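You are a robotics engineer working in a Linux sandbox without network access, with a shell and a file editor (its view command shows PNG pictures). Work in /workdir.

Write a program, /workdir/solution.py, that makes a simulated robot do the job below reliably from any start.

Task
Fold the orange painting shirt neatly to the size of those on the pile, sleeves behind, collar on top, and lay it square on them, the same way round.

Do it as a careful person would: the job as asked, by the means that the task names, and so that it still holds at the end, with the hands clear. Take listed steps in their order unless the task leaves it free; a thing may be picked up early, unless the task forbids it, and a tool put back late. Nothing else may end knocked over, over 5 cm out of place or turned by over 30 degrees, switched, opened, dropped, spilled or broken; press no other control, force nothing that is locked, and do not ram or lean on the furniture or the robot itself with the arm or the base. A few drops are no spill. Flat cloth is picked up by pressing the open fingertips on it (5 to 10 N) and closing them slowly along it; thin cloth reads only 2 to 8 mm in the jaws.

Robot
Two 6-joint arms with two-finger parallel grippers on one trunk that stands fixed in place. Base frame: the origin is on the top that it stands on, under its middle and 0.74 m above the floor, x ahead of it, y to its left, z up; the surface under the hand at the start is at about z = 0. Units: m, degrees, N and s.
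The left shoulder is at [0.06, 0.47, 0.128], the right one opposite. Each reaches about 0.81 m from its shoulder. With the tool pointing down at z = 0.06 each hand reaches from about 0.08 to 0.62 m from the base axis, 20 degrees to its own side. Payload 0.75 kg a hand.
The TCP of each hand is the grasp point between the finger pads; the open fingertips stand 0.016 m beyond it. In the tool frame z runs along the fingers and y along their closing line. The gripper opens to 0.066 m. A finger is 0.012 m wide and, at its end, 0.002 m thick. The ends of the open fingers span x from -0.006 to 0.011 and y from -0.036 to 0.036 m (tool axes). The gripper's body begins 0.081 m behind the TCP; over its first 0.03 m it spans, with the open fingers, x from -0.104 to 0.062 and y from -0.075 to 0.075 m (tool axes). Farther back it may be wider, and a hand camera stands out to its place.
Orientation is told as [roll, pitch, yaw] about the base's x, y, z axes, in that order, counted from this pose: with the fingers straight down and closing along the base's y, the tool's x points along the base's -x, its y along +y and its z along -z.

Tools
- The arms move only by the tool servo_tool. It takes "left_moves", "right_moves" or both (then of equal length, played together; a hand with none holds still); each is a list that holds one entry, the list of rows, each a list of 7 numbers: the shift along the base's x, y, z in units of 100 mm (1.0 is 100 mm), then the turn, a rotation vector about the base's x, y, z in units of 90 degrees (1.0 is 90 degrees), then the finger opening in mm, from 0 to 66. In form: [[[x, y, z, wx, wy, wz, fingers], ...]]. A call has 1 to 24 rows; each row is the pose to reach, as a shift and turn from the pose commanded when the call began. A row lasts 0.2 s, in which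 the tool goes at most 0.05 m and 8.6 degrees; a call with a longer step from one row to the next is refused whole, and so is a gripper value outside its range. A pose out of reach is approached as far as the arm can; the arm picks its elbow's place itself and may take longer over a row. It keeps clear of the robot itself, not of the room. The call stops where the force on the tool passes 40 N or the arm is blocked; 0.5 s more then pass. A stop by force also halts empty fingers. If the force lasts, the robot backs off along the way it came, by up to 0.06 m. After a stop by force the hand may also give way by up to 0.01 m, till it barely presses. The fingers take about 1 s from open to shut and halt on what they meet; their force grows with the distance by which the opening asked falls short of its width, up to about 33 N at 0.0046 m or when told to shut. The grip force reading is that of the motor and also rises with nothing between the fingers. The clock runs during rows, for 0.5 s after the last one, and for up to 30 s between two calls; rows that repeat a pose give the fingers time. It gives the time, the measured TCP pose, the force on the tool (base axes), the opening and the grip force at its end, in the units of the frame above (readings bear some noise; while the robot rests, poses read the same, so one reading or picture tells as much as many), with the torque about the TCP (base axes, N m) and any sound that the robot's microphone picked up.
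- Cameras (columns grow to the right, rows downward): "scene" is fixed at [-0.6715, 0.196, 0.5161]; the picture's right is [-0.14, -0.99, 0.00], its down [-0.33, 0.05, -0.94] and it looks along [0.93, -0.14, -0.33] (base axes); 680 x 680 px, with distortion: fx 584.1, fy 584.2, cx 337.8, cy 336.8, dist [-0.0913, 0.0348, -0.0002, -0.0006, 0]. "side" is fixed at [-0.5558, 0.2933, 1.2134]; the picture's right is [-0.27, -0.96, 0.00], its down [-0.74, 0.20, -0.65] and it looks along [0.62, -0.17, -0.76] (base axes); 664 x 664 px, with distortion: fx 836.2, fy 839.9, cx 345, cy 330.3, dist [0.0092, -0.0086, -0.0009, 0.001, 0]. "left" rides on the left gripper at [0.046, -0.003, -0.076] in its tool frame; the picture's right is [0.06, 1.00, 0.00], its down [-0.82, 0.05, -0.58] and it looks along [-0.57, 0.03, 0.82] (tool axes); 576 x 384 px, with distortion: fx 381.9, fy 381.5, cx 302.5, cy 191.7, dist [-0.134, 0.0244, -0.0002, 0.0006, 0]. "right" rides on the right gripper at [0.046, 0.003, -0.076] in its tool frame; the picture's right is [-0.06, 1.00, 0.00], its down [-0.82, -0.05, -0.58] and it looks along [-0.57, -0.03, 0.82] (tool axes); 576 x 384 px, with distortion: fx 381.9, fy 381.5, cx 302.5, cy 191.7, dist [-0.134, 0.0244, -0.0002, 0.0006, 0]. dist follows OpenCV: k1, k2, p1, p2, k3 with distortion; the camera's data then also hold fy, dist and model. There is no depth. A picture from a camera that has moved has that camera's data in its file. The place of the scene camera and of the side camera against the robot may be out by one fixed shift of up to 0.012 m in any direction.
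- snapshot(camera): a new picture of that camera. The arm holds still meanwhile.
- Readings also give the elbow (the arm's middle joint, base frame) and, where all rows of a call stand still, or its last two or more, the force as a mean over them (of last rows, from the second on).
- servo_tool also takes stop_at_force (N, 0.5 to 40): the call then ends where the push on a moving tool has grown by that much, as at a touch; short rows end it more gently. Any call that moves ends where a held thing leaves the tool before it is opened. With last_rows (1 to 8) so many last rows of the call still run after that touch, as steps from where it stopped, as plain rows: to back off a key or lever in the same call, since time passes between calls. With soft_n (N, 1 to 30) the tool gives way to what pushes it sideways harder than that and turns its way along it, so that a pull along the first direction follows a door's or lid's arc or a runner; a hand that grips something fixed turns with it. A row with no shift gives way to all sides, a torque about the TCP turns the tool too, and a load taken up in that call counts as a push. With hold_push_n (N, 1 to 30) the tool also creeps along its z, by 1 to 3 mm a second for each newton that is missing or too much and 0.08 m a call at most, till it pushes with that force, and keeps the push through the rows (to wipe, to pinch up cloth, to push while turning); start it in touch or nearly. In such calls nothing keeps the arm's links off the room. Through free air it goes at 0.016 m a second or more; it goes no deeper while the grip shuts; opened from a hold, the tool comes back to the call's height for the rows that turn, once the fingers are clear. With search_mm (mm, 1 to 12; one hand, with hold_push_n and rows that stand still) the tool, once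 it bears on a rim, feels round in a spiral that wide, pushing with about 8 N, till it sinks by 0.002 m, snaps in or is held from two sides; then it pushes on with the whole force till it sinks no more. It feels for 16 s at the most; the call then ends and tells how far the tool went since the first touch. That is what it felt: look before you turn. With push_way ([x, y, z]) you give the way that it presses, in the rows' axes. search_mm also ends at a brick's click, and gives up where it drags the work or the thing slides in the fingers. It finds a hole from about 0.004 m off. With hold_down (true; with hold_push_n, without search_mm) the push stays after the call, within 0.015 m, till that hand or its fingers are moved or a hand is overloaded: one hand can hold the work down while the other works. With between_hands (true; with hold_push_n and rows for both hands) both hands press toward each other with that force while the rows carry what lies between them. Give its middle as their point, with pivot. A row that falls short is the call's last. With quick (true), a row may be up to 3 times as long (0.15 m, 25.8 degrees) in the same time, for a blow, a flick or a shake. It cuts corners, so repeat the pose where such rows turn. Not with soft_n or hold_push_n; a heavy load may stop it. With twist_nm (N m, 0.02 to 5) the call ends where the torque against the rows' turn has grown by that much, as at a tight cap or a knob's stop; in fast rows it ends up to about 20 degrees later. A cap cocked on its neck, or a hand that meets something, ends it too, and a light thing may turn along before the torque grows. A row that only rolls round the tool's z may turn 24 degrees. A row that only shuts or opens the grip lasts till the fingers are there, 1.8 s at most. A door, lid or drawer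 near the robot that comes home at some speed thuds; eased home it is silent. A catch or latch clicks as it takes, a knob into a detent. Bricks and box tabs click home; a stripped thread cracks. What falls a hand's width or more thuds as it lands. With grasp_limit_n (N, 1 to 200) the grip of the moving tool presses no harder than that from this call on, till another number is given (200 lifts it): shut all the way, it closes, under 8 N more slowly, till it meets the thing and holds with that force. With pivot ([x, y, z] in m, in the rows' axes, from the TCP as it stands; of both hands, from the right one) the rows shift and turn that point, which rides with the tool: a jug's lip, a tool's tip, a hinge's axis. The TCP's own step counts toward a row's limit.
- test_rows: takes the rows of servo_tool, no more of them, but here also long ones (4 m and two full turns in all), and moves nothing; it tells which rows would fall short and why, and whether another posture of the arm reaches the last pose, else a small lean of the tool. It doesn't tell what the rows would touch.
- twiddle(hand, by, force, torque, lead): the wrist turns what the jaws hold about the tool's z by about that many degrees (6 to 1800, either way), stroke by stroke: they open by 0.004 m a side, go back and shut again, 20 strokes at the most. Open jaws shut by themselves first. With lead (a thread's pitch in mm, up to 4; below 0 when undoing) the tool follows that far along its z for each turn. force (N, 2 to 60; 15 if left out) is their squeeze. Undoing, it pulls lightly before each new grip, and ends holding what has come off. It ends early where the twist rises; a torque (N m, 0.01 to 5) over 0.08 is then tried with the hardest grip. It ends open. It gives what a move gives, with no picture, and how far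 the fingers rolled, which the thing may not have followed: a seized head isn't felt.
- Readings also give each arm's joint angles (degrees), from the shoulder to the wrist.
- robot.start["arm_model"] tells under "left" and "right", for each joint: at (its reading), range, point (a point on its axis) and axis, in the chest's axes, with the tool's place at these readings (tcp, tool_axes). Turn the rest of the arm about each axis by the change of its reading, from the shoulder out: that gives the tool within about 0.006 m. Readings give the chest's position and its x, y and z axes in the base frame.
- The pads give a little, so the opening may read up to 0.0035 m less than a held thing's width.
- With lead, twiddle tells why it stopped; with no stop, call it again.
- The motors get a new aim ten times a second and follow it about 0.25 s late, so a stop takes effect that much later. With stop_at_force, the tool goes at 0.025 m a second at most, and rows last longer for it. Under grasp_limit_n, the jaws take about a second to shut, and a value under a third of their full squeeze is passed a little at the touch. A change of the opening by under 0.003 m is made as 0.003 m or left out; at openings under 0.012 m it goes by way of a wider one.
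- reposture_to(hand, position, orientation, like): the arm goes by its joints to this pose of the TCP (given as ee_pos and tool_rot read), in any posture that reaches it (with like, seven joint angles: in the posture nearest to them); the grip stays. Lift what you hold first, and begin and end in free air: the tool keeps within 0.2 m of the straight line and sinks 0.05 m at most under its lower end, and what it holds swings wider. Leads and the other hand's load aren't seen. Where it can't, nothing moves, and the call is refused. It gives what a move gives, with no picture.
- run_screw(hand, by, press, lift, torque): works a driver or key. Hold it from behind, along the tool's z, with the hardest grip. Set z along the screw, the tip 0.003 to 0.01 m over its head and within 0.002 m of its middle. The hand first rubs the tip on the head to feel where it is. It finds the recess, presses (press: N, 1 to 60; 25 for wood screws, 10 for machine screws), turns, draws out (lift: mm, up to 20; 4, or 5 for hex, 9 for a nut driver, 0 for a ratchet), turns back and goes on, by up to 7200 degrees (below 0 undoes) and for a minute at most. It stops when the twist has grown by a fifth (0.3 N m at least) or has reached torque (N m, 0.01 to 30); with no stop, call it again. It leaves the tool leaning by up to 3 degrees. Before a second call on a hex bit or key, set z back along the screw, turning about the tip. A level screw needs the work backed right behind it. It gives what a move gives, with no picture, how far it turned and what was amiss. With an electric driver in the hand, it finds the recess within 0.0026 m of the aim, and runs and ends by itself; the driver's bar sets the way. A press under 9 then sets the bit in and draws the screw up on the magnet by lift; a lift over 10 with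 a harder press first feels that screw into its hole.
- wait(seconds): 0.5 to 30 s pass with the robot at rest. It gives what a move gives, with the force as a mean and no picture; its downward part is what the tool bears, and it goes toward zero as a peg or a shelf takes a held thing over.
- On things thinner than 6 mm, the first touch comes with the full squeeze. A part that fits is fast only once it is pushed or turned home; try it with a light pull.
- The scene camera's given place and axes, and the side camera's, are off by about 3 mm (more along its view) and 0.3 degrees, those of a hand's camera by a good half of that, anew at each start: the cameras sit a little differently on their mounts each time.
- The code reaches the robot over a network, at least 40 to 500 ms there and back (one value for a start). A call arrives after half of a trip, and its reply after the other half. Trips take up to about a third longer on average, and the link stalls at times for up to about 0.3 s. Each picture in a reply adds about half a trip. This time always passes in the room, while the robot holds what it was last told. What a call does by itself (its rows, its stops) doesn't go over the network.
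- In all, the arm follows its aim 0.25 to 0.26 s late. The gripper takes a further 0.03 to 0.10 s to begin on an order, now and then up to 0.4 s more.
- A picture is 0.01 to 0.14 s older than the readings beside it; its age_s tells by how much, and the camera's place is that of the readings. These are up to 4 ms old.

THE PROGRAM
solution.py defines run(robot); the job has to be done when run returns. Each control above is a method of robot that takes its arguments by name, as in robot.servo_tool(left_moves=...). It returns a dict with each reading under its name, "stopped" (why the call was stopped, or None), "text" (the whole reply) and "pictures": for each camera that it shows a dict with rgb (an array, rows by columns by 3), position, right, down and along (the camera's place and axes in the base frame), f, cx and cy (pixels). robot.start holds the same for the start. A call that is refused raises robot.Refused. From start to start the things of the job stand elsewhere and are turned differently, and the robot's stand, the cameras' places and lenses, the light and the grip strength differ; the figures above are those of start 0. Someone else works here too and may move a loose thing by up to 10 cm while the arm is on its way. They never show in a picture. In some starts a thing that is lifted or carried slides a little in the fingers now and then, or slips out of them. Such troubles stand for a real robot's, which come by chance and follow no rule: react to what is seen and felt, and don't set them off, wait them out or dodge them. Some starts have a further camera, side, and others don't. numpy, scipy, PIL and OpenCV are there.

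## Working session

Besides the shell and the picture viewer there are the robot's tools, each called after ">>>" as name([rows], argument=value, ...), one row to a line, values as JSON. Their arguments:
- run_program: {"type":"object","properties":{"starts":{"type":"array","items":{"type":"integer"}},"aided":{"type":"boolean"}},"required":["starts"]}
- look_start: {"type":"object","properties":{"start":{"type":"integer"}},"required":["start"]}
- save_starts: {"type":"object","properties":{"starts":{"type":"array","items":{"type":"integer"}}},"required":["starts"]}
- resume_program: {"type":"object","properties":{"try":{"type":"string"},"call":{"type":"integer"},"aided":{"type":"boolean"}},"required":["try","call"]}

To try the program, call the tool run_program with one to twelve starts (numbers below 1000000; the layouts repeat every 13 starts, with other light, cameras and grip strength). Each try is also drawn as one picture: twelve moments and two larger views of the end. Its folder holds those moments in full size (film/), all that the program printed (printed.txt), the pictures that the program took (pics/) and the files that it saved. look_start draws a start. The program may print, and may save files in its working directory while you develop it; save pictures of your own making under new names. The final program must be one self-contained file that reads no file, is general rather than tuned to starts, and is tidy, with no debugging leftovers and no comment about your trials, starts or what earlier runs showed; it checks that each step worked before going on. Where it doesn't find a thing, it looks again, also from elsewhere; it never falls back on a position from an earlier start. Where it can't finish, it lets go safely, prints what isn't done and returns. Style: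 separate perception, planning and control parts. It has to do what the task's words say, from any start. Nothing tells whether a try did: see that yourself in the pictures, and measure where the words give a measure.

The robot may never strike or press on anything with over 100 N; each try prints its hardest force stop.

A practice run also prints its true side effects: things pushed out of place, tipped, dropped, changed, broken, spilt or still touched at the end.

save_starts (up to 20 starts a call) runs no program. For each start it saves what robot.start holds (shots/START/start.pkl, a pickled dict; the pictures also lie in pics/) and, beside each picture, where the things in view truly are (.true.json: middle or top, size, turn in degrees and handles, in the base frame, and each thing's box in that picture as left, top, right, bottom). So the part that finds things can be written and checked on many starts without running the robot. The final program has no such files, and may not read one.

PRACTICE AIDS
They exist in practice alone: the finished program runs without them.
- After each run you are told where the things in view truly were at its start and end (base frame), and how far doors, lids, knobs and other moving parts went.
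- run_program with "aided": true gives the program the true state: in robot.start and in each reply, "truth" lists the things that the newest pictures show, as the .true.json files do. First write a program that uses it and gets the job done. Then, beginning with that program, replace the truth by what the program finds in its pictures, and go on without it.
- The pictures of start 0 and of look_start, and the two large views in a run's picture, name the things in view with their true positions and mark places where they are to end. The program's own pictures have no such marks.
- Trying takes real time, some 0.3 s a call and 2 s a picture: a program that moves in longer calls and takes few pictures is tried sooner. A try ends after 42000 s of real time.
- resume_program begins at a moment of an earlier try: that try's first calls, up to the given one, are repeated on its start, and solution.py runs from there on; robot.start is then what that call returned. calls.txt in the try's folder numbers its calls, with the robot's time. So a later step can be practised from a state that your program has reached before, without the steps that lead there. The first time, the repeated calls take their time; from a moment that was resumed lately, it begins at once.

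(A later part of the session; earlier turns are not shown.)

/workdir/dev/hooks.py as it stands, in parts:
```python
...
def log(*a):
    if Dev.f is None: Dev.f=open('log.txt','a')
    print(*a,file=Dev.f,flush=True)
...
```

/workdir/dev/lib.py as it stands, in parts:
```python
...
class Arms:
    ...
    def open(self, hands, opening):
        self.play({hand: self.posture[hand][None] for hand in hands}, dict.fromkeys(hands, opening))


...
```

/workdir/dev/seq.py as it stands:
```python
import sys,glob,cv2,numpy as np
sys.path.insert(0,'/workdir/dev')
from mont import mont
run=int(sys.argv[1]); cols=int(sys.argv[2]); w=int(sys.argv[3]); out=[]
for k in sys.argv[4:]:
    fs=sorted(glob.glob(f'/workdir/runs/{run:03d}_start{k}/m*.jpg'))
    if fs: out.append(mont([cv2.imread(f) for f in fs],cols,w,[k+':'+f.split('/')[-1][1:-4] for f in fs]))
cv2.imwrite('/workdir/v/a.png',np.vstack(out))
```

View /workdir/v/a.png

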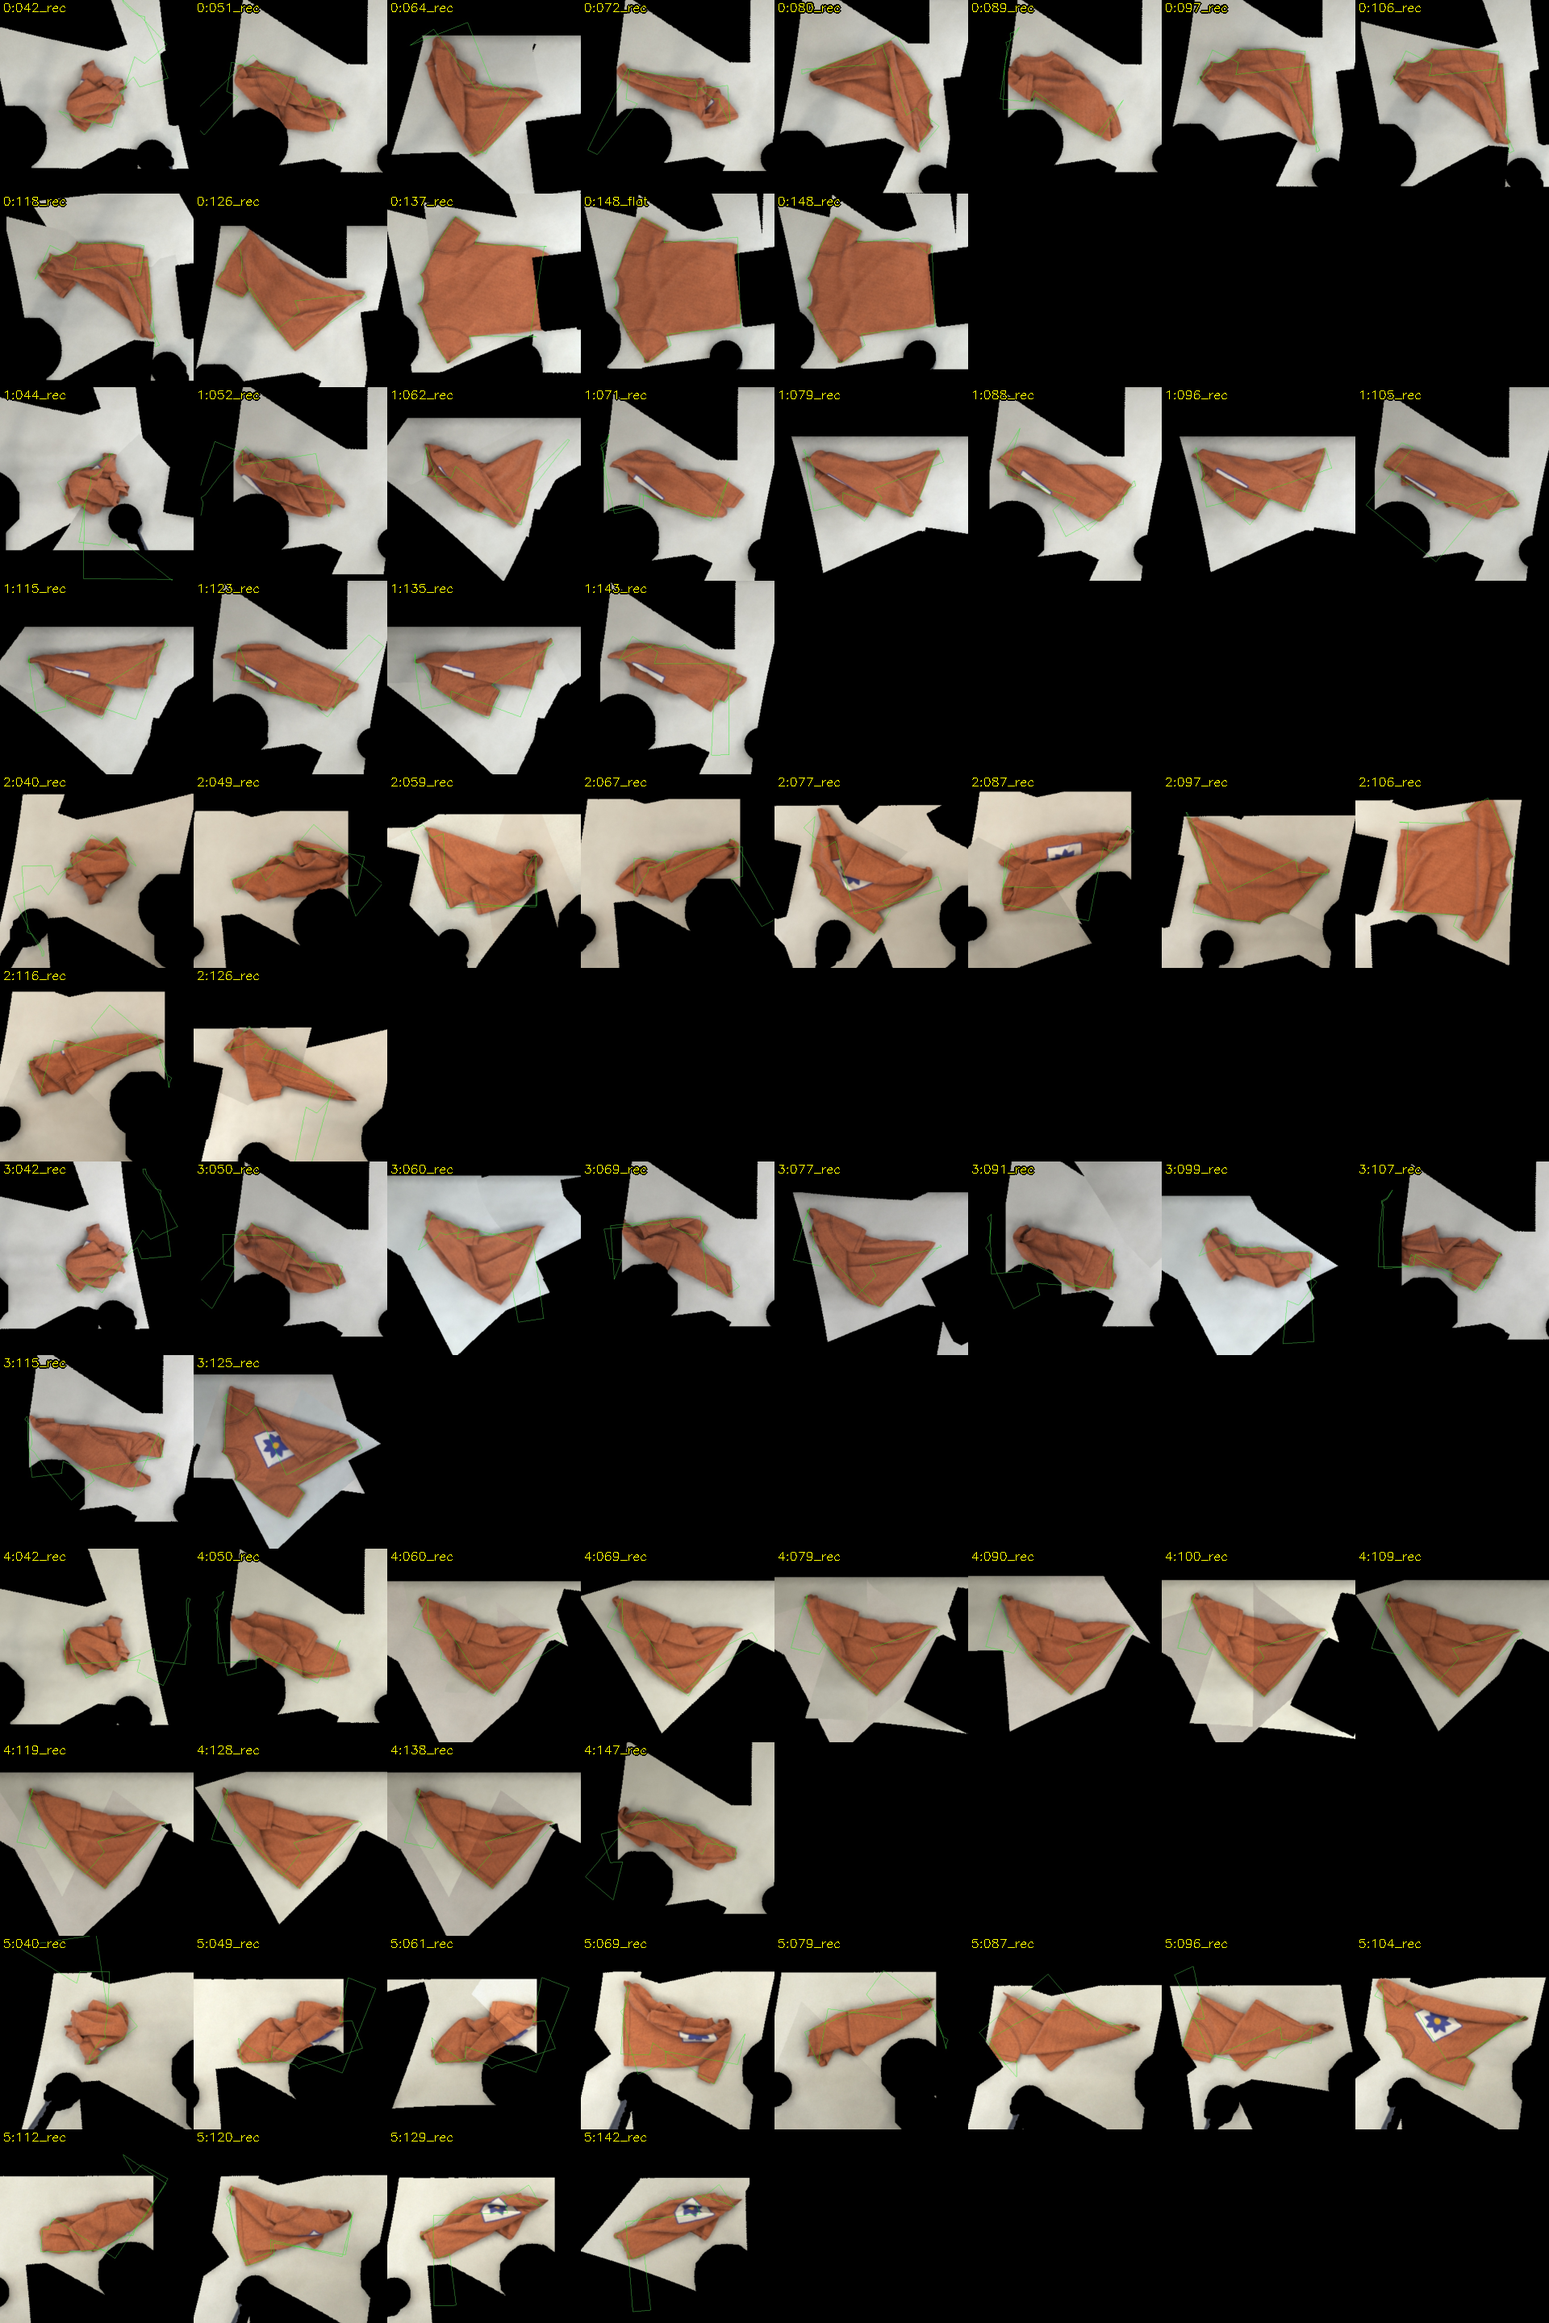

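```bash
cd /workdir && dev/py dev/seq.py 7 8 240 6 7 9 10 11 12 && cat /tmp/a.py; cat /tmp/ft.py; cat /tmp/t1.py; cat dev/mont.py
```

```text
from ld import *
import lib
for k in [0,1,2,3,4,5,6,7,9,10,11,12]:
    fs=sorted(glob.glob(f'/workdir/runs/007_start{k}/d/v*.pkl')); no=[int(os.path.basename(f)[1:4]) for f in fs]
    first=min(n for kk,n in looks(7) if kk==k)
    pairs=[i for i in range(2,len(no)-1) if no[i+1]==no[i]+1 and no[i]<first]
    for g in range(0,len(pairs),8):
        P=pairs[g:g+8]; V=[ldv(fs[j]) for i in P for j in (i,i+1)]; v0=ldv(fs[P[0]-1])
        fl=at_height(find_flower(v0,.036),.036)
        seen=[find_flower(v,.036,fl[:2]) is not None for v in V]
        e,f2,ag=fit_joint_errors(V,fl); _,sg=print_marks(V,f2); sg=[v for v,_ in sg]
        print(k,no[P[0]],[''.join('A' if v in ag else 's' if v in sg else 'f' if s else '.' for v,s in zip(V[h::2],seen[h::2])) for h in (0,1)],f2.round(4),[np.degrees(e[h][:6]).round(1) for h in HANDS])
        if k==10 and g==0: cv2.imwrite('/workdir/v/a.png',mont([v.rgb[...,::-1].copy() for v in V[::2]],4,400))
def fake_truth():
    t=shirt_truth()
    if Dev.calls>30: t['own_corners']=[[.33,.08,0],[.33,.14,0],[.3,.12,0],[.3,0,0]]
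    if Dev.calls>50: t['own_corners']=[[.52,.0,0],[.33,.14,0],[.52,.5,0],[.2,0.13,0]];t['neck']=[.32,.36,0];t['centre']=[.42,.25,0]
_ps=plan_stroke
def plan_stroke(hand,stroke,room,other=None,start_q=None):
    try: return _ps(hand,stroke,room,other,start_q)
    except Trouble:
        c,q=posture_costs(hand,stroke,room,other);print('Error',np.isfinite(c).sum((1,2)),stroke.points[[0,-1]].tolist(),None if start_q is None else np.degrees(start_q));raise
import sys; sys.path.insert(0,'/workdir/dev')
from ld import *
ims=[];names=[]
for k in (0,3,4,9,10):
    F=sorted(glob.glob(f'/workdir/runs/006_start{k}/d/v0*_[lr]*.pkl')); V={int(f.split('/')[-1][1:4]):ldv(f) for f in F}
    st,_=pickle.load(open(f'/workdir/runs/006_start{k}/d/st028.pkl','rb'))
    for v in V.values(): v.correct(st['errors'][v.hand])
    C=[v for n,v in V.items() if n<27]; t=time.time(); pile=find_pile(C,.036); t1=time.time(); ends=find_table_ends(C)
    p=max([t for v in C for t in v.truth if 'folded' in t['name']],key=lambda t:t['centre'][2])
    print(k,pile.corners().mean(0)-p['centre'][:2],np.degrees(pile.frame.angle)-p['yaw']-90,pile.tail,pile.width,ends,t1-t,time.time()-t1)
    b=Bench(pile,ends)
    for ns in ((28,),(55,57),(66,68)):
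        if ns[0] not in V: continue
        t=time.time(); s=Sight(b,.004)
        for n in ns: s.add(V[n])
        t1=time.time(); lie=recognise(s); print(ns,round(lie.misfit(s)*1e3,1),lie.strain,len(lie.folds),s.gaps().sum(),round(t1-t,1),round(time.time()-t1,1))
        ims.append(draw(s.rgb,s.corners()[0],lie_polys(lie),s.cloth)); names.append(f'{k} {lie.misfit(s)*1e3:.1f}')
cv2.imwrite('/workdir/v/a.png',mont(ims,5,320,names))
import sys,cv2,numpy as np
def mont(ims,cols=3,w=576,names=None):
    l=[]
    for i,a in enumerate(ims):
        a=cv2.resize(a,(w,int(a.shape[0]*w/a.shape[1])),interpolation=cv2.INTER_AREA if w<a.shape[1] else cv2.INTER_CUBIC)
        if names: cv2.putText(a,names[i],(3,14),0,.5,(0,0,0),3);cv2.putText(a,names[i],(3,14),0,.5,(0,255,255),1)
        l.append(a)
    rows=[]
    for i in range(0,len(l),cols):
        r=l[i:i+cols];h=max(a.shape[0] for a in r)
        r=[np.pad(a,((0,h-a.shape[0]),(0,0),(0,0))) for a in r]+[np.zeros((h,w,3),np.uint8)]*(cols-len(r))
        rows.append(np.hstack(r))
    return np.vstack(rows)
if __name__=='__main__':
    fs=sys.argv[3:]
    cv2.imwrite('/workdir/v/a.png',mont([cv2.imread(f) for f in fs],int(sys.argv[1]),int(sys.argv[2]),[f.split('/')[-1] for f in fs]))
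```

View /workdir/v/a.png

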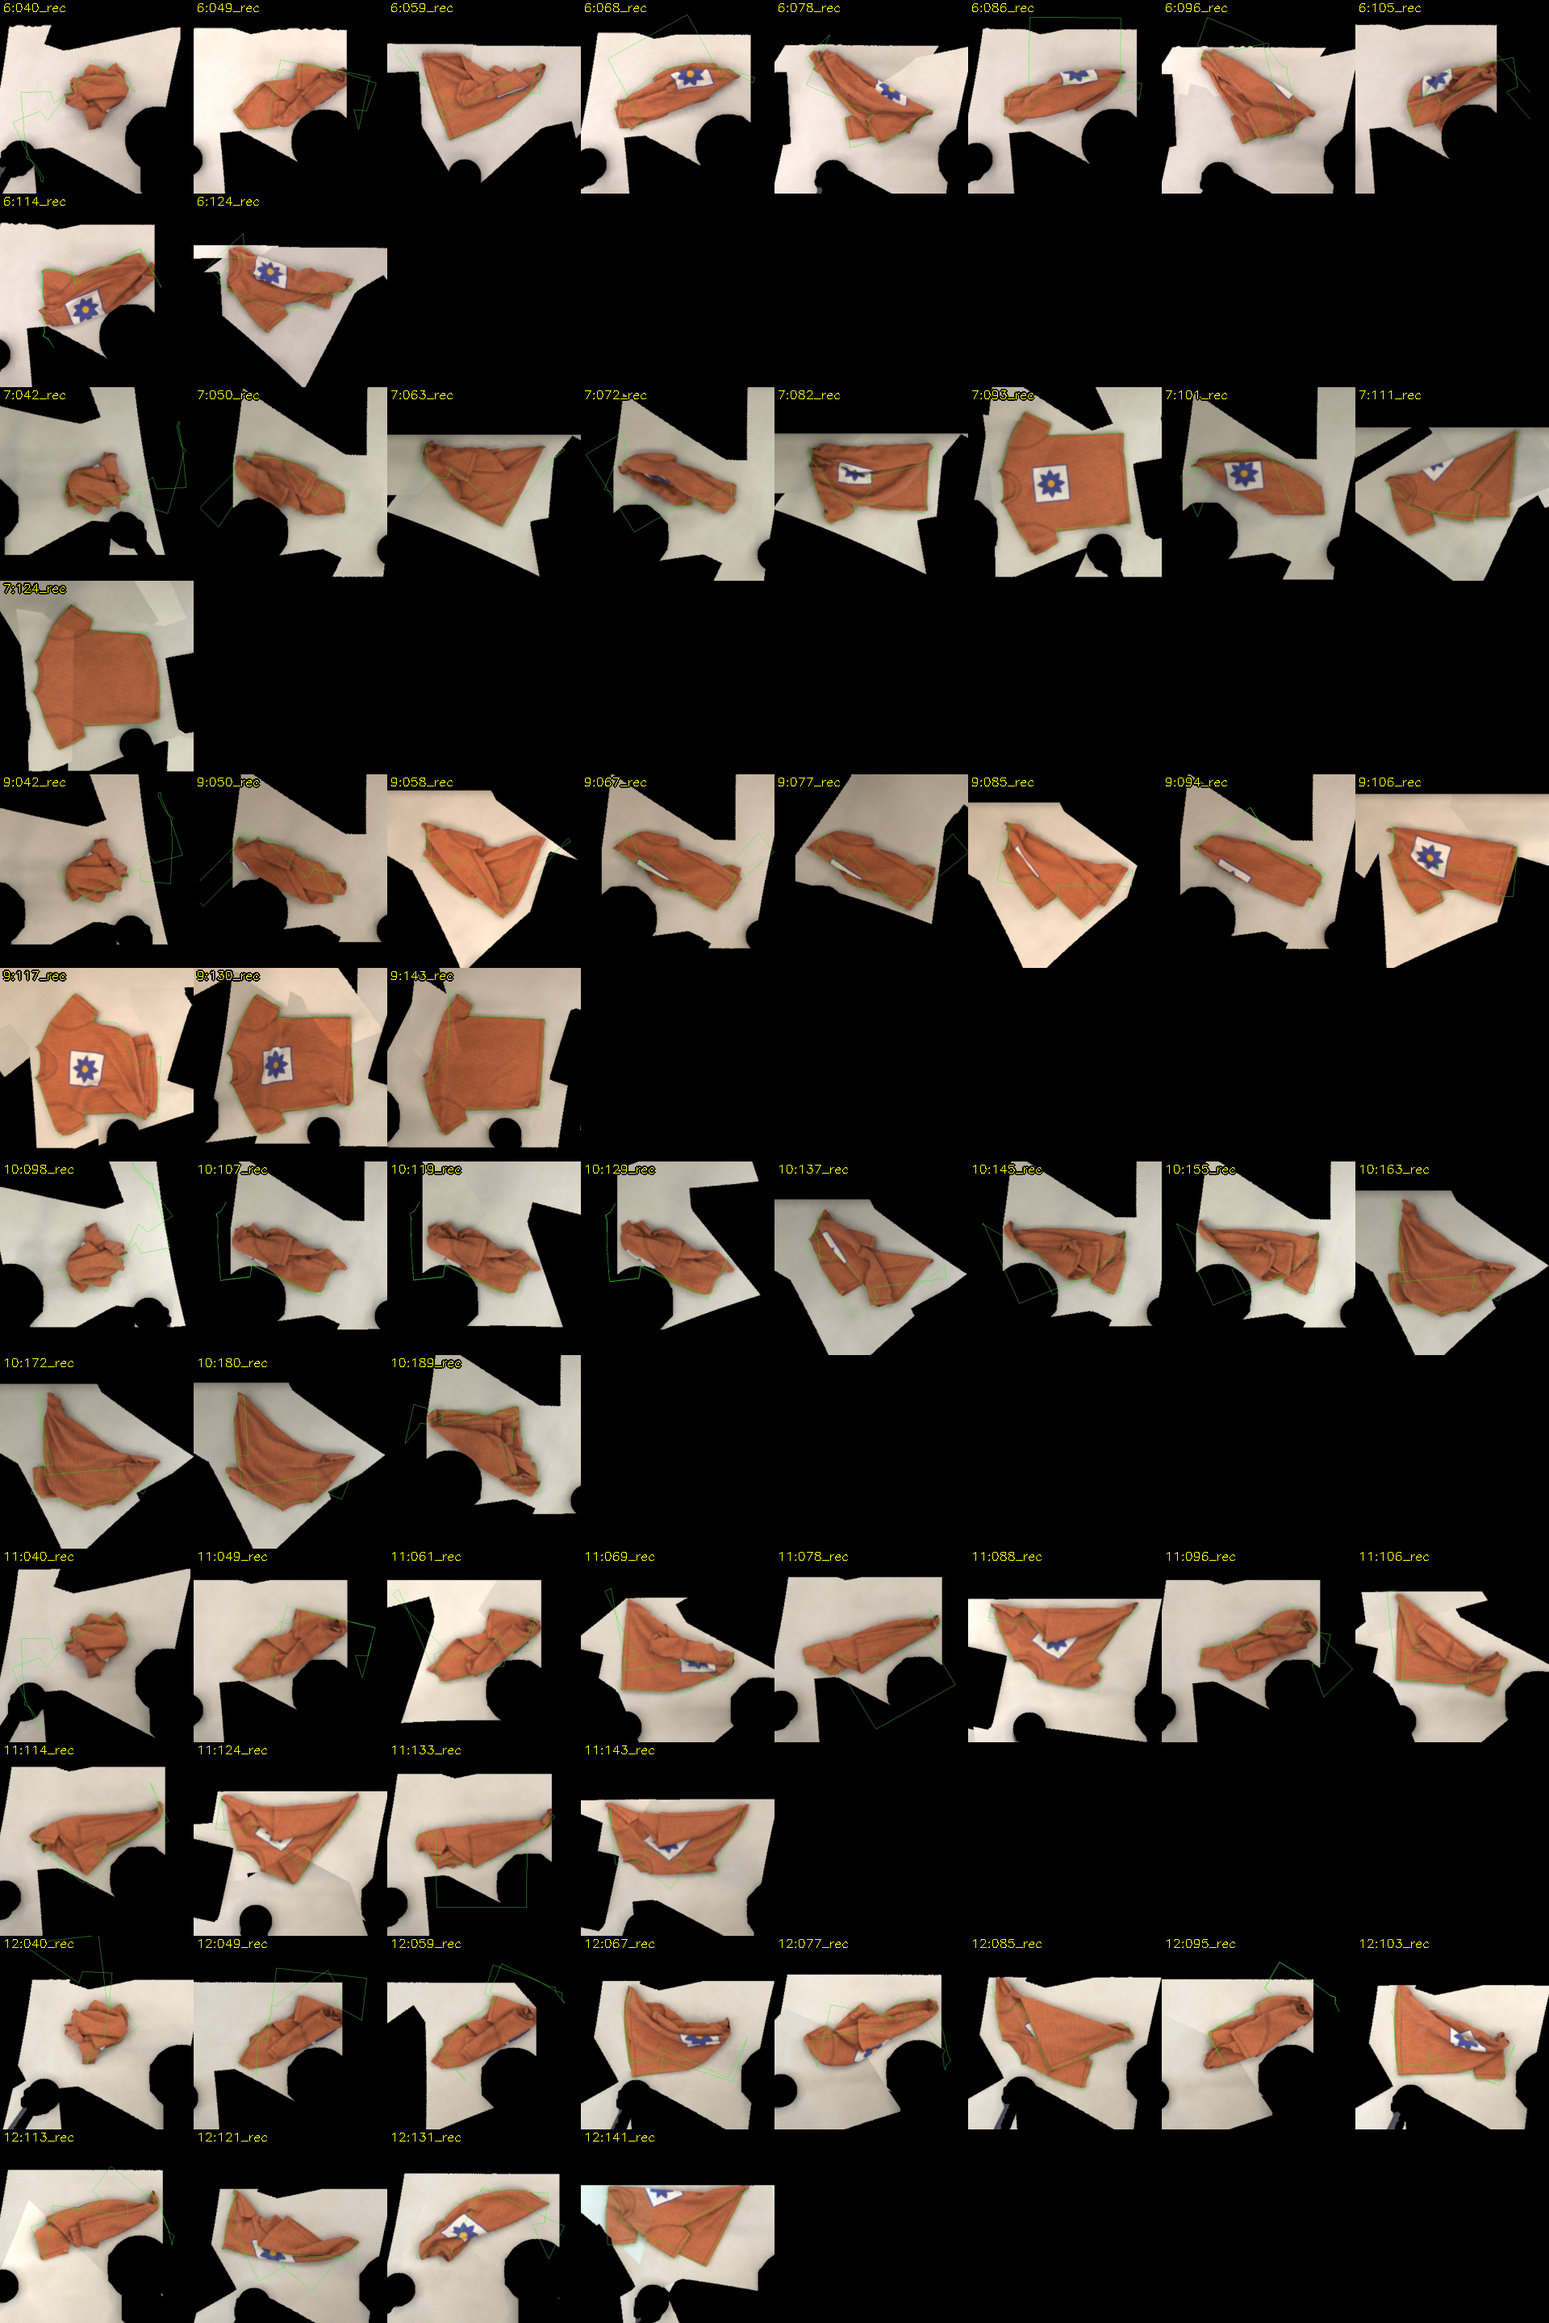

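```bash
cd /workdir && sed -n '/^MOVE spreading/,$p' runs/007_start0/log.txt | cut -c1-330 | tail -42; grep -h "out of reach" runs/007_start*/log.txt | cut -c1-520 | head -5; cat runs/007_start*/log.txt | grep -o "\['.*" | sed 's/[0-9.]\+/N/g' | sort | uniq -c | sort -rn | cut -c1-330 | head -20
```

```text
#127 t=322.1 r=3960 l n=13q tip [0.446 0.455 0.075] err [ 0.1  0.6 -2.9] q [   3   10  104    0   66 -126] F [3.9, -0.5, -0.3] w 24.3 0.0  
#127 t=322.1 r=3960 r n=13q tip [0.238 0.197 0.075] err [-3.3 -2.   2.8] q [ 80  56  33 -18  61  33] F [-1.1, -7.8, -0.8] w 24.5 0.1  
#128 t=329.7 r=4129 l n=8 tip [0.446 0.455 0.012] err [-3.2  0.3 -5. ] q [   3   16  109    0   55 -126] F [-0.3, 0.0, -2.2] w 2.0 11.0  
#128 t=329.7 r=4129 r n=8 tip [0.238 0.197 0.012] err [ 1.2 -2.4 -8.6] q [ 80  57  42 -21  52  38] F [-0.3, 0.3, -2.2] w 2.5 22.8  
#129 t=334.3 r=4218 l n=20 tip [0.476 0.364 0.482] err [ 1.5  1.  -4.7] q [ -9  16  29  55 105 -45] F [-0.1, -0.4, -2.2] w 1.8 10.8  
#129 t=334.3 r=4218 r n=20 tip [0.496 0.046 0.391] err [-2.  -4.3  6. ] q [ 43  33  32  29  51 -28] F [-4.4, -4.1, -4.3] w 2.5 22.7  
#130 t=338.8 r=4284 l n=19 tip [0.367 0.295 0.373] err [ 1.1  0.2 -1.2] q [ 22  -2  62  13 107 -40] F [4.0, -2.3, 4.0] w 1.8 11.2  
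#130 t=338.8 r=4284 r n=19 tip [ 0.394 -0.019  0.277] err [-0.8 -0.3 -0.4] q [ 42  33  34  31  93 -55] F [3.0, 3.2, 2.5] w 2.5 22.5  
#131 t=343.6 r=4370 l n=19 tip [-0.013  0.263  0.087] err [ 0.1  1.4 -2. ] q [113 -24 138  -4  62  46] F [-0.2, -0.6, -1.9] w 29.7 0.1  
#131 t=343.6 r=4370 r n=19 tip [ 0.11  -0.045  0.087] err [ 0.1 -1.4 -5.8] q [ 82  14  96   3  66 -31] F [0.0, -0.1, -1.9] w 30.5 0.0  
held True
#132 t=346.1 r=4377 l n=8q tip [0.204 0.401 0.342] err [-0.9 -1.9 -1.4] q [ 25 -42 100   0 105  46] F [0.4, 0.1, -1.7] w 65.8 0.1  
#132 t=346.1 r=4377 r n=8q tip [ 0.266 -0.136  0.455] err [-1.5 -1.7 -1.1] q [  73    7   37  -29  110 -147] F [-0.2, -0.4, -3.7] w 66.0 0.1  
#133 view right [[0.344, -0.069, 0.002], [0.112, -0.06, 0.002], [-0.003, 0.258, 0.004], [0.475, 0.238, 0.011]] [0.238, 0.34, 0.002] 0.92 0.046
#134 t=348.9 r=4385 l n=6q tip [0.253 0.124 0.455] err [-1.7 -1.6 -0.6] q [ 52   1  45  16 101 157] F [-1.4, 3.0, -3.6] w 65.8 0.2  
#134 t=348.9 r=4385 r n=6q tip [ 0.208 -0.402  0.342] err [-0.4 -0.4 -2. ] q [  25  -42  100    0  105 -147] F [0.6, 0.3, 2.7] w 66.0 0.0  
#135 view left [[0.344, -0.069, 0.002], [0.112, -0.06, 0.002], [-0.003, 0.258, 0.004], [0.475, 0.238, 0.011]] [0.238, 0.34, 0.002] 0.92 0.046
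#136 t=350.9 r=4391 l n=3q tip [0.376 0.166 0.464] err [-0.1  0.6 -0.2] q [ 23  12  38  49 102 145] F [-3.5, 1.9, -4.8] w 65.8 0.1  
#137 view left [[0.344, -0.069, 0.002], [0.112, -0.06, 0.002], [-0.003, 0.258, 0.004], [0.475, 0.238, 0.011]] [0.238, 0.34, 0.002] 0.92 0.046
LIE rec misfit 5.9 lack 17 [ 0.2319 -0.077 ] -271 strain [-0.009 -0.005  0.035] folds 1 print 0
MOVE spreading 0.58 49 from [[-0.0, 0.259, 0.0], [0.112, -0.04, 0.0]] to [[-0.018, 0.269, 0.012], [0.127, -0.016, 0.012]] ()
#138 t=356.6 r=4409 l n=12q tip [-0.     0.259  0.075] err [ 1.2 -1.4 -0.6] q [109 -23 140  -4  59  41] F [0.0, -3.2, 0.6] w 24.3 0.1  
#138 t=356.6 r=4409 r n=12q tip [ 0.112 -0.04   0.075] err [-1.9 -1.3 -0.4] q [ 82  16  96   3  64 -30] F [-0.5, -3.6, -0.6] w 23.5 0.1  
#139 t=364.7 r=4578 l n=8 tip [-0.     0.259  0.012] err [ 0.8 -0.1 -1.3] q [109 -14 147  -5  43  43] F [0.2, 0.0, -2.8] w 1.8 28.2  
#139 t=364.7 r=4578 r n=8 tip [ 0.112 -0.04   0.012] err [-0.2 -3.9 -6.6] q [ 82  21 101   3  54 -30] F [0.6, 1.2, -2.6] w 3.5 10.3  
#140 t=369.8 r=4659 l n=21 tip [0.322 0.285 0.476] err [-0.4  0.2 -1.5] q [ 21  -4  44  24 114 -29] F [-3.2, 1.3, -6.5] w 1.8 28.2  
#140 t=369.8 r=4659 r n=21 tip [0.448 0.015 0.364] err [-1.5 -1.8  2.3] q [ 37  34  29  46  75 -48] F [-1.4, 0.2, -0.3] w 3.2 10.6  
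#141 t=374.6 r=4726 l n=21 tip [0.38  0.304 0.392] err [ 0.8 -0.6 -2.4] q [ 20  -1  56  14 109 -37] F [3.7, -2.4, 3.9] w 1.8 29.0  
#141 t=374.6 r=4726 r n=21 tip [0.405 0.009 0.271] err [-0.4  1.  -6.8] q [ 43  36  34  33  87 -52] F [5.5, 5.4, 3.2] w 3.2 10.7  
#142 t=379.8 r=4781 l n=21 tip [-0.018  0.269  0.087] err [-1.  -0.1 -2.4] q [115 -24 139  -4  63  54] F [-0.2, 0.9, -1.8] w 29.7 0.1  
#142 t=379.8 r=4781 r n=21 tip [ 0.127 -0.016  0.087] err [ 0.2 -0.6 -5.4] q [ 80  20  87   3  69 -38] F [-0.2, 0.1, -1.1] w 30.2 0.0  
held True
#143 t=382.2 r=4788 l n=7q tip [0.205 0.401 0.342] err [-1.7  0.4  0.3] q [ 25 -42 100   0 105  54] F [-0.2, -0.2, -2.3] w 65.8 0.1  
#143 t=382.2 r=4788 r n=7q tip [ 0.266 -0.136  0.455] err [-0.4 -1.6 -3. ] q [  73    7   37  -29  110 -147] F [-0.7, 0.1, -2.9] w 66.0 0.1  
#144 view right [[0.358, -0.025, 0.002], [0.118, -0.039, 0.002], [-0.017, 0.27, 0.004], [0.459, 0.289, 0.011]] [0.214, 0.363, 0.002] 0.93 0.022
#145 t=384.6 r=4793 l n=6q tip [0.253 0.124 0.455] err [-0.8 -0.4 -0.5] q [ 52   1  45  16 101 157] F [-2.2, 2.3, -4.6] w 65.8 0.0  
#145 t=384.6 r=4793 r n=6q tip [ 0.208 -0.402  0.342] err [-0.4 -1.9 -2.3] q [  25  -42  100    0  105 -147] F [0.7, 1.3, 2.3] w 66.0 0.0  
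#146 view left [[0.358, -0.025, 0.002], [0.118, -0.039, 0.002], [-0.017, 0.27, 0.004], [0.459, 0.289, 0.011]] [0.214, 0.363, 0.002] 0.93 0.022
#147 t=386.7 r=4797 l n=3q tip [0.177 0.054 0.455] err [-2.8 -0.3 -1. ] q [ 65  14  25  21 109 154] F [-2.8, 3.6, -5.4] w 65.8 0.0  
#148 view left [[0.358, -0.025, 0.002], [0.118, -0.039, 0.002], [-0.017, 0.27, 0.004], [0.459, 0.289, 0.011]] [0.214, 0.363, 0.002] 0.93 0.022
LIE rec misfit 5.3 lack 12 [ 0.2567 -0.0465] 95 strain [-0.013 -0.007  0.053] folds 1 print 0
LIE flat misfit 6.8 lack 24 [ 0.2536 -0.0446] 95 strain [-0.018 -0.009  0.044] folds 0 print 0
#14 t=19.1 r=47 l n=12q tip [0.145 0.336 0.2  ] err [ 2.9  5.8 -0.9] q [-51 -57 157  54 120  12] F [0.4, 1.0, 0.9] w 66.0 0.1  ["left hand out of reach, approached as far as the arm can: row 11 (row 11: the arm would meet the robot's body; short by 0.007 m and 7.0 degrees)"]
#14 t=19.1 r=47 r n=12q tip [ 0.183 -0.099  0.484] err [0.5 0.  0.2] q [ 94  13  28 -49 113 -85] F [0.5, -3.8, -5.0] w 66.0 0.0  ["left hand out of reach, approached as far as the arm can: row 11 (row 11: the arm would meet the robot's body; short by 0.007 m and 7.0 degrees)"]
#71 t=165.5 r=2037 l n=8 tip [0.304 0.533 0.012] err [ 1.5  1.7 -9.3] q [-15  -5 138   0  47  42] F [-3.4, -1.1, 24.2] w 36.3 1.3  ["right hand out of reach, approached as far as the arm can: row 3 (row 3: the arm would meet the robot's body; short by 0.005 m and 0.0 degrees)"]
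#71 t=165.5 r=2037 r n=8 tip [0.072 0.182 0.012] err [-2.2  1.8 -8.2] q [ 93  57  39 -15  66  41] F [-0.1, 0.9, 1.7] w 35.7 0.1  ["right hand out of reach, approached as far as the arm can: row 3 (row 3: the arm would meet the robot's body; short by 0.005 m and 0.0 degrees)"]
    286 ['stops so far: N, the hardest at N N']
      9 ['stopped in row N (left hand): the held thing left the tool; the commanded pose is now the measured one']
      8 ['stopped in row N (right hand): the held thing left the tool; the commanded pose is now the measured one']
      7 ['stops so far: N, the hardest at N N', 'stopped in row N (left hand): the force on the tool passed its limit at N N (the readings are from after the stop); the commanded pose is now the measured one']
      3 ['stops so far: N, the hardest at N N', 'stopped in row N (right hand): the force on the tool passed its limit at N N (the readings are from after the stop); the commanded pose is now the measured one']
      3 ['stops so far: N, the hardest at N N', 'stopped in row N (left hand): the held thing left the tool; the commanded pose is now the measured one']
```

```bash
cd /workdir && grep -B1 "passed its limit" runs/007_start*/log.txt | sed 's/runs.007_//; s/.log.txt//; s/(the readings.*//; s/stopped in row/row/g; s/the force on the tool passed its limit//g' | grep -v '^--' | cut -c1-230 | head -24; echo; grep "left the tool" runs/007_start*/log.txt | sed 's/runs.007_//; s/.log.txt//' | sed 's/the held thing left the tool//g; s/; the commanded.*//' | cut -c1-220 | head -22
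```

```text
start10-#120 t=158.9 r=957 r n=12q tip [0.162 0.161 0.075] err [-4.1  0.2  1.5] q [82 53 33 -4 76 13] F [-0.6, -8.0, -0.7] w 35.7 0.1  
start10:#121 t=160.9 r=1002 l n=8 tip [0.298 0.517 0.009] err [0. 0. 0.] q [  -7   -9  143   -7   42 -112] F [-3.5, -0.5, 11.2] w 23.4 1.7 row 5 (left hand):  at 43 N 
start10:#121 t=160.9 r=1002 r n=8 tip [0.155 0.163 0.002] err [0. 0. 0.] q [82 58 37 -3 69 12] F [0.9, 1.8, 5.0] w 25.3 0.0 row 5 (left hand):  at 43 N 
start10:LETGO <run_path>.Trouble: a move was cut short (row 5 (left hand):  at 43 N 
start10-#190 t=365.7 r=3366 r n=13q tip [0.062 0.176 0.075] err [-0.4 -2.9  6.5] q [ 94  53  34 -14  74  37] F [1.4, -8.2, -1.0] w 35.5 0.0  ['stops so far: 1, the hardest at 43 N']
start10:#191 t=367.8 r=3415 l n=8 tip [0.288 0.533 0.01 ] err [0. 0. 0.] q [-16  -9 143   0  44  42] F [-0.3, 0.4, 6.0] w 35.7 0.0 row 4 (left hand):  at 40 N 
start10:#191 t=367.8 r=3415 r n=8 tip [0.062 0.177 0.004] err [0. 0. 0.] q [ 93  58  37 -12  68  38] F [0.4, -2.5, 0.1] w 35.5 0.3 row 4 (left hand):  at 40 N 
start10:LETGO <run_path>.Trouble: a move was cut short (row 4 (left hand):  at 40 N 
start3-#81 t=198.9 r=2476 l n=20 tip [0.154 0.098 0.42 ] err [ -5.4  -2.2 -21.6] q [ 80   1  49  -8 106  14] F [0.8, -3.6, 3.1] w 2.8 29.4  
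start3:#82 t=203.0 r=2559 l n=20 tip [0.286 0.474 0.   ] err [0. 0. 0.] q [  0  -8 144  -1  44 -60] F [-3.5, 0.0, 9.4] w 2.8 29.9 row 17 (left hand):  at 70 N 
start3:LETGO <run_path>.Trouble: a move was cut short (row 17 (left hand):  at 70 N 
start5-#88 t=218.5 r=2587 r n=11q tip [ 0.25  -0.359  0.075] err [-1.1  0.6 -1.7] q [ 31 -20 137   0  62 -54] F [2.4, 1.4, -1.0] w 40.0 0.0  
start5:#89 t=220.8 r=2609 r n=8 tip [ 0.252 -0.36   0.001] err [0. 0. 0.] q [ 30  -9 145   0  43 -54] F [2.6, -0.1, 1.7] w 25.2 0.1 row 6 (right hand):  at 40 N 
start5:LETGO <run_path>.Trouble: a move was cut short (row 6 (right hand):  at 40 N 
start5-#133 t=370.9 r=4459 r n=2q tip [ 0.314 -0.505  0.075] err [-2.3 -1.3 -1.5] q [  -7  -13  131    0   62 -113] F [-0.1, 0.4, -1.9] w 35.6 0.2  ['stops so far: 1, the hardest at 40 N']
start5:#134 t=372.7 r=4477 r n=8 tip [ 0.311 -0.505  0.001] err [0. 0. 0.] q [  -7   -3  139   -1   45 -113] F [-1.9, 0.3, 3.9] w 35.3 0.0 row 4 (right hand):  at 40 N 
start5:#134 t=372.7 r=4477 l n=8 tip [ 0.199 -0.102  0.002] err [0. 0. 0.] q [76 53 45  0 77  2] F [-0.7, 7.2, -1.3] w 35.6 0.1 row 4 (right hand):  at 40 N 
start5:LETGO <run_path>.Trouble: a move was cut short (row 4 (right hand):  at 40 N 
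start9-#68 t=145.1 r=1753 r n=12q tip [0.197 0.085 0.075] err [-2.  -0.8  3.9] q [76 53 31  0 96  1] F [-1.3, -2.9, 0.0] w 35.8 0.1  
start9:#69 t=146.8 r=1776 l n=8 tip [0.303 0.493 0.002] err [0. 0. 0.] q [  0  -6 142  -8  43 -99] F [-5.3, 0.0, 9.5] w 29.1 0.0 row 5 (left hand):  at 40 N 
start9:#69 t=146.8 r=1776 r n=8 tip [0.191 0.09  0.007] err [0. 0. 0.] q [77 53 44  0 82  0] F [0.5, 3.8, 4.9] w 23.2 0.3 row 5 (left hand):  at 40 N 
start9:LETGO <run_path>.Trouble: a move was cut short (row 5 (left hand):  at 40 N 

start0:#99 t=256.2 r=3223 l n=8 tip [0.111 0.056 0.001] err [0. 0. 0.] q [ 82  20 106   4  51 -41] F [-1.6, 2.0, 2.8] w 16.0 0.0 stopped in row 6 (left hand): 
start0:LETGO <run_path>.Trouble: a move was cut short (stopped in row 6 (left hand): 
start0:#108 t=276.1 r=3391 l n=8 tip [0.372 0.393 0.003] err [0. 0. 0.] q [ 13   7 125   0  47  66] F [0.2, -0.5, 7.7] w 12.3 0.8 stopped in row 6 (right hand): 
start0:#108 t=276.1 r=3391 r n=8 tip [0.109 0.058 0.   ] err [0. 0. 0.] q [87 36 78 -7 57 37] F [0.6, 1.8, 0.8] w 12.3 0.6 stopped in row 6 (right hand): 
start0:LETGO <run_path>.Trouble: a move was cut short (stopped in row 6 (right hand): 
start10:#109 t=141.5 r=765 l n=8 tip [0.294 0.52  0.008] err [0. 0. 0.] q [  -7  -10  144   -8   42 -110] F [-1.9, -0.8, 10.3] w 23.8 2.6 stopped in row 5 (left hand): 
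start10:#109 t=141.5 r=765 r n=8 tip [0.162 0.169 0.002] err [0. 0. 0.] q [82 54 46 -4 60 11] F [1.1, 2.7, 2.9] w 24.7 0.1 stopped in row 5 (left hand): 
start10:LETGO <run_path>.Trouble: a move was cut short (stopped in row 5 (left hand): 
start10:#147 t=243.2 r=2086 l n=8 tip [0.301 0.528 0.005] err [0. 0. 0.] q [-14  -6 141   0  43  44] F [-0.9, -0.4, 8.4] w 13.1 1.8 stopped in row 6 (left hand): 
start10:#147 t=243.2 r=2086 r n=8 tip [0.085 0.181 0.004] err [0. 0. 0.] q [ 92  57  39 -13  66  37] F [0.1, 5.5, 2.7] w 13.5 0.1 stopped in row 6 (left hand): 
start10:LETGO <run_path>.Trouble: a move was cut short (stopped in row 6 (left hand): 
start10:#165 t=290.2 r=2552 l n=8 tip [0.594 0.197 0.003] err [0. 0. 0.] q [ 40  48  65 -47  61  94] F [-0.7, 0.8, 2.2] w 26.0 1.6 stopped in row 5 (left hand): 
start10:LETGO <run_path>.Trouble: a move was cut short (stopped in row 5 (left hand): 
start11:#51 t=106.9 r=699 r n=8 tip [ 0.295 -0.532  0.004] err [0. 0. 0.] q [ -14   -6  141    0   44 -127] F [-1.2, 0.6, 4.3] w 12.6 2.2 stopped in row 6 (right hand): 
start11:#51 t=106.9 r=699 l n=8 tip [ 0.137 -0.18   0.006] err [0. 0. 0.] q [85 56 41 -7 62 20] F [-0.3, 6.1, -0.4] w 14.4 0.0 stopped in row 6 (right hand): 
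start11:LETGO <run_path>.Trouble: a move was cut short (stopped in row 6 (right hand): 
start12:#51 t=88.7 r=736 r n=8 tip [ 0.292 -0.535  0.006] err [0. 0. 0.] q [ -15   -7  142   -1   44 -131] F [-2.8, -0.1, 9.1] w 24.3 2.4 stopped in row 5 (right hand): 
start12:#51 t=88.7 r=736 l n=8 tip [ 0.127 -0.21   0.001] err [0. 0. 0.] q [ 88  58  40 -16  54  32] F [0.5, 3.0, 0.1] w 23.9 0.8 stopped in row 5 (right hand): 
start12:LETGO <run_path>.Trouble: a move was cut short (stopped in row 5 (right hand): 
start4:#62 t=117.9 r=1209 l n=8 tip [0.574 0.229 0.003] err [0. 0. 0.] q [ 36  49  58 -32  75  98] F [-0.8, 0.3, 2.1] w 25.3 0.1 stopped in row 5 (left hand): 
start4:LETGO <run_path>.Trouble: a move was cut short (stopped in row 5 (left hand): 
start4:#81 t=166.7 r=1766 l n=8 tip [0.564 0.235 0.002] err [0. 0. 0.] q [ 33  46  60 -21  73 -87] F [1.9, -0.8, 0.5] w 29.0 0.0 stopped in row 5 (left hand): 
```

```bash
cd /workdir && cat > /tmp/c.py <<'E'
import re,glob,numpy as np
rows=[]
for f in sorted(glob.glob('runs/007_start*/log.txt')):
    for l in open(f):
        m=re.match(r'#(\d+) t=(\S+) r=\S+ (\w) n=8 tip \[(.*?)\] err \[(.*?)\] q \[(.*?)\] F \[(.*?)\] w (\S+) (\S+)(.*)',l)
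        if m:
            tip=np.array(m[4].split(),float)
            if abs(tip[2]-.012)>1e-3 and 'stopped' not in l: continue
            r=np.hypot(tip[0]-.06,tip[1]-(.47 if m[3]=='l' else -.47))
            rows.append((r,float(m[5].split()[2]),float(m[8]),'limit' in l,'left the' in l))
R=np.array(rows)
for a in np.arange(.15,.75,.05):
    s=R[(R[:,0]>=a)&(R[:,0]<a+.05)]
    if len(s): print(round(a,2),len(s),'errz',s[:,1].mean().round(1),'w',np.sort(s[:,2]).round(1)[:14],'lim',s[:,3].sum(),'left',s[:,4].sum())
E
python3 /tmp/c.py; sed -n 1,200p runs/007_start0/calls.txt | sed -n '128,132p' | cut -c1-300
```

```text
0.15 1 errz -1.2 w [3.] lim 0.0 left 0.0
0.2 40 errz -1.3 w [1.6 1.8 1.9 2.  2.  2.  2.1 2.2 2.2 2.2 2.3 2.5 2.6 2.6] lim 4.0 left 5.0
0.25 27 errz -1.8 w [0.  0.7 0.7 1.3 1.9 1.9 2.  2.3 2.5 2.6 2.7 3.  3.  3. ] lim 1.0 left 1.0
0.3 4 errz -3.0 w [ 3.5  3.8  4.  12.3] lim 0.0 left 1.0
0.35 11 errz -4.3 w [2.  2.1 2.3 2.4 2.5 2.7 3.2 3.2 3.2 3.3 4.3] lim 0.0 left 0.0
0.4 4 errz -4.3 w [ 2.5  3.5  4.6 16. ] lim 0.0 left 1.0
0.45 12 errz -4.9 w [1.9 2.1 2.2 2.3 2.5 2.5 2.6 2.6 2.8 4.  4.4 5.2] lim 0.0 left 0.0
0.5 16 errz -4.5 w [1.8 2.1 2.2 2.5 2.7 2.8 2.8 2.9 2.9 3.  3.2 3.3 3.7 4.4] lim 0.0 left 1.0
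0.55 41 errz -2.0 w [1.1 1.9 2.2 2.2 2.2 2.3 2.5 2.5 2.5 2.7 2.9 2.9 2.9 3. ] lim 2.0 left 5.0
0.6 18 errz -0.5 w [1.7 2.9 2.9 3.  3.1 3.3 4.  4.2 4.2 4.3 4.3 4.4 4.7 6.9] lim 2.0 left 2.0
0.65 21 errz -0.5 w [1.9 2.2 2.2 2.3 2.4 2.5 2.5 2.5 2.6 2.7 2.7 2.9 3.7 4. ] lim 0.0 left 4.0
0.7 2 errz -5.6 w [2.7 7.1] lim 0.0 left 0.0
128 329.7 s servo_tool
129 334.3 s servo_tool
130 338.8 s servo_tool
131 343.6 s servo_tool
132 346.1 s servo_tool
```

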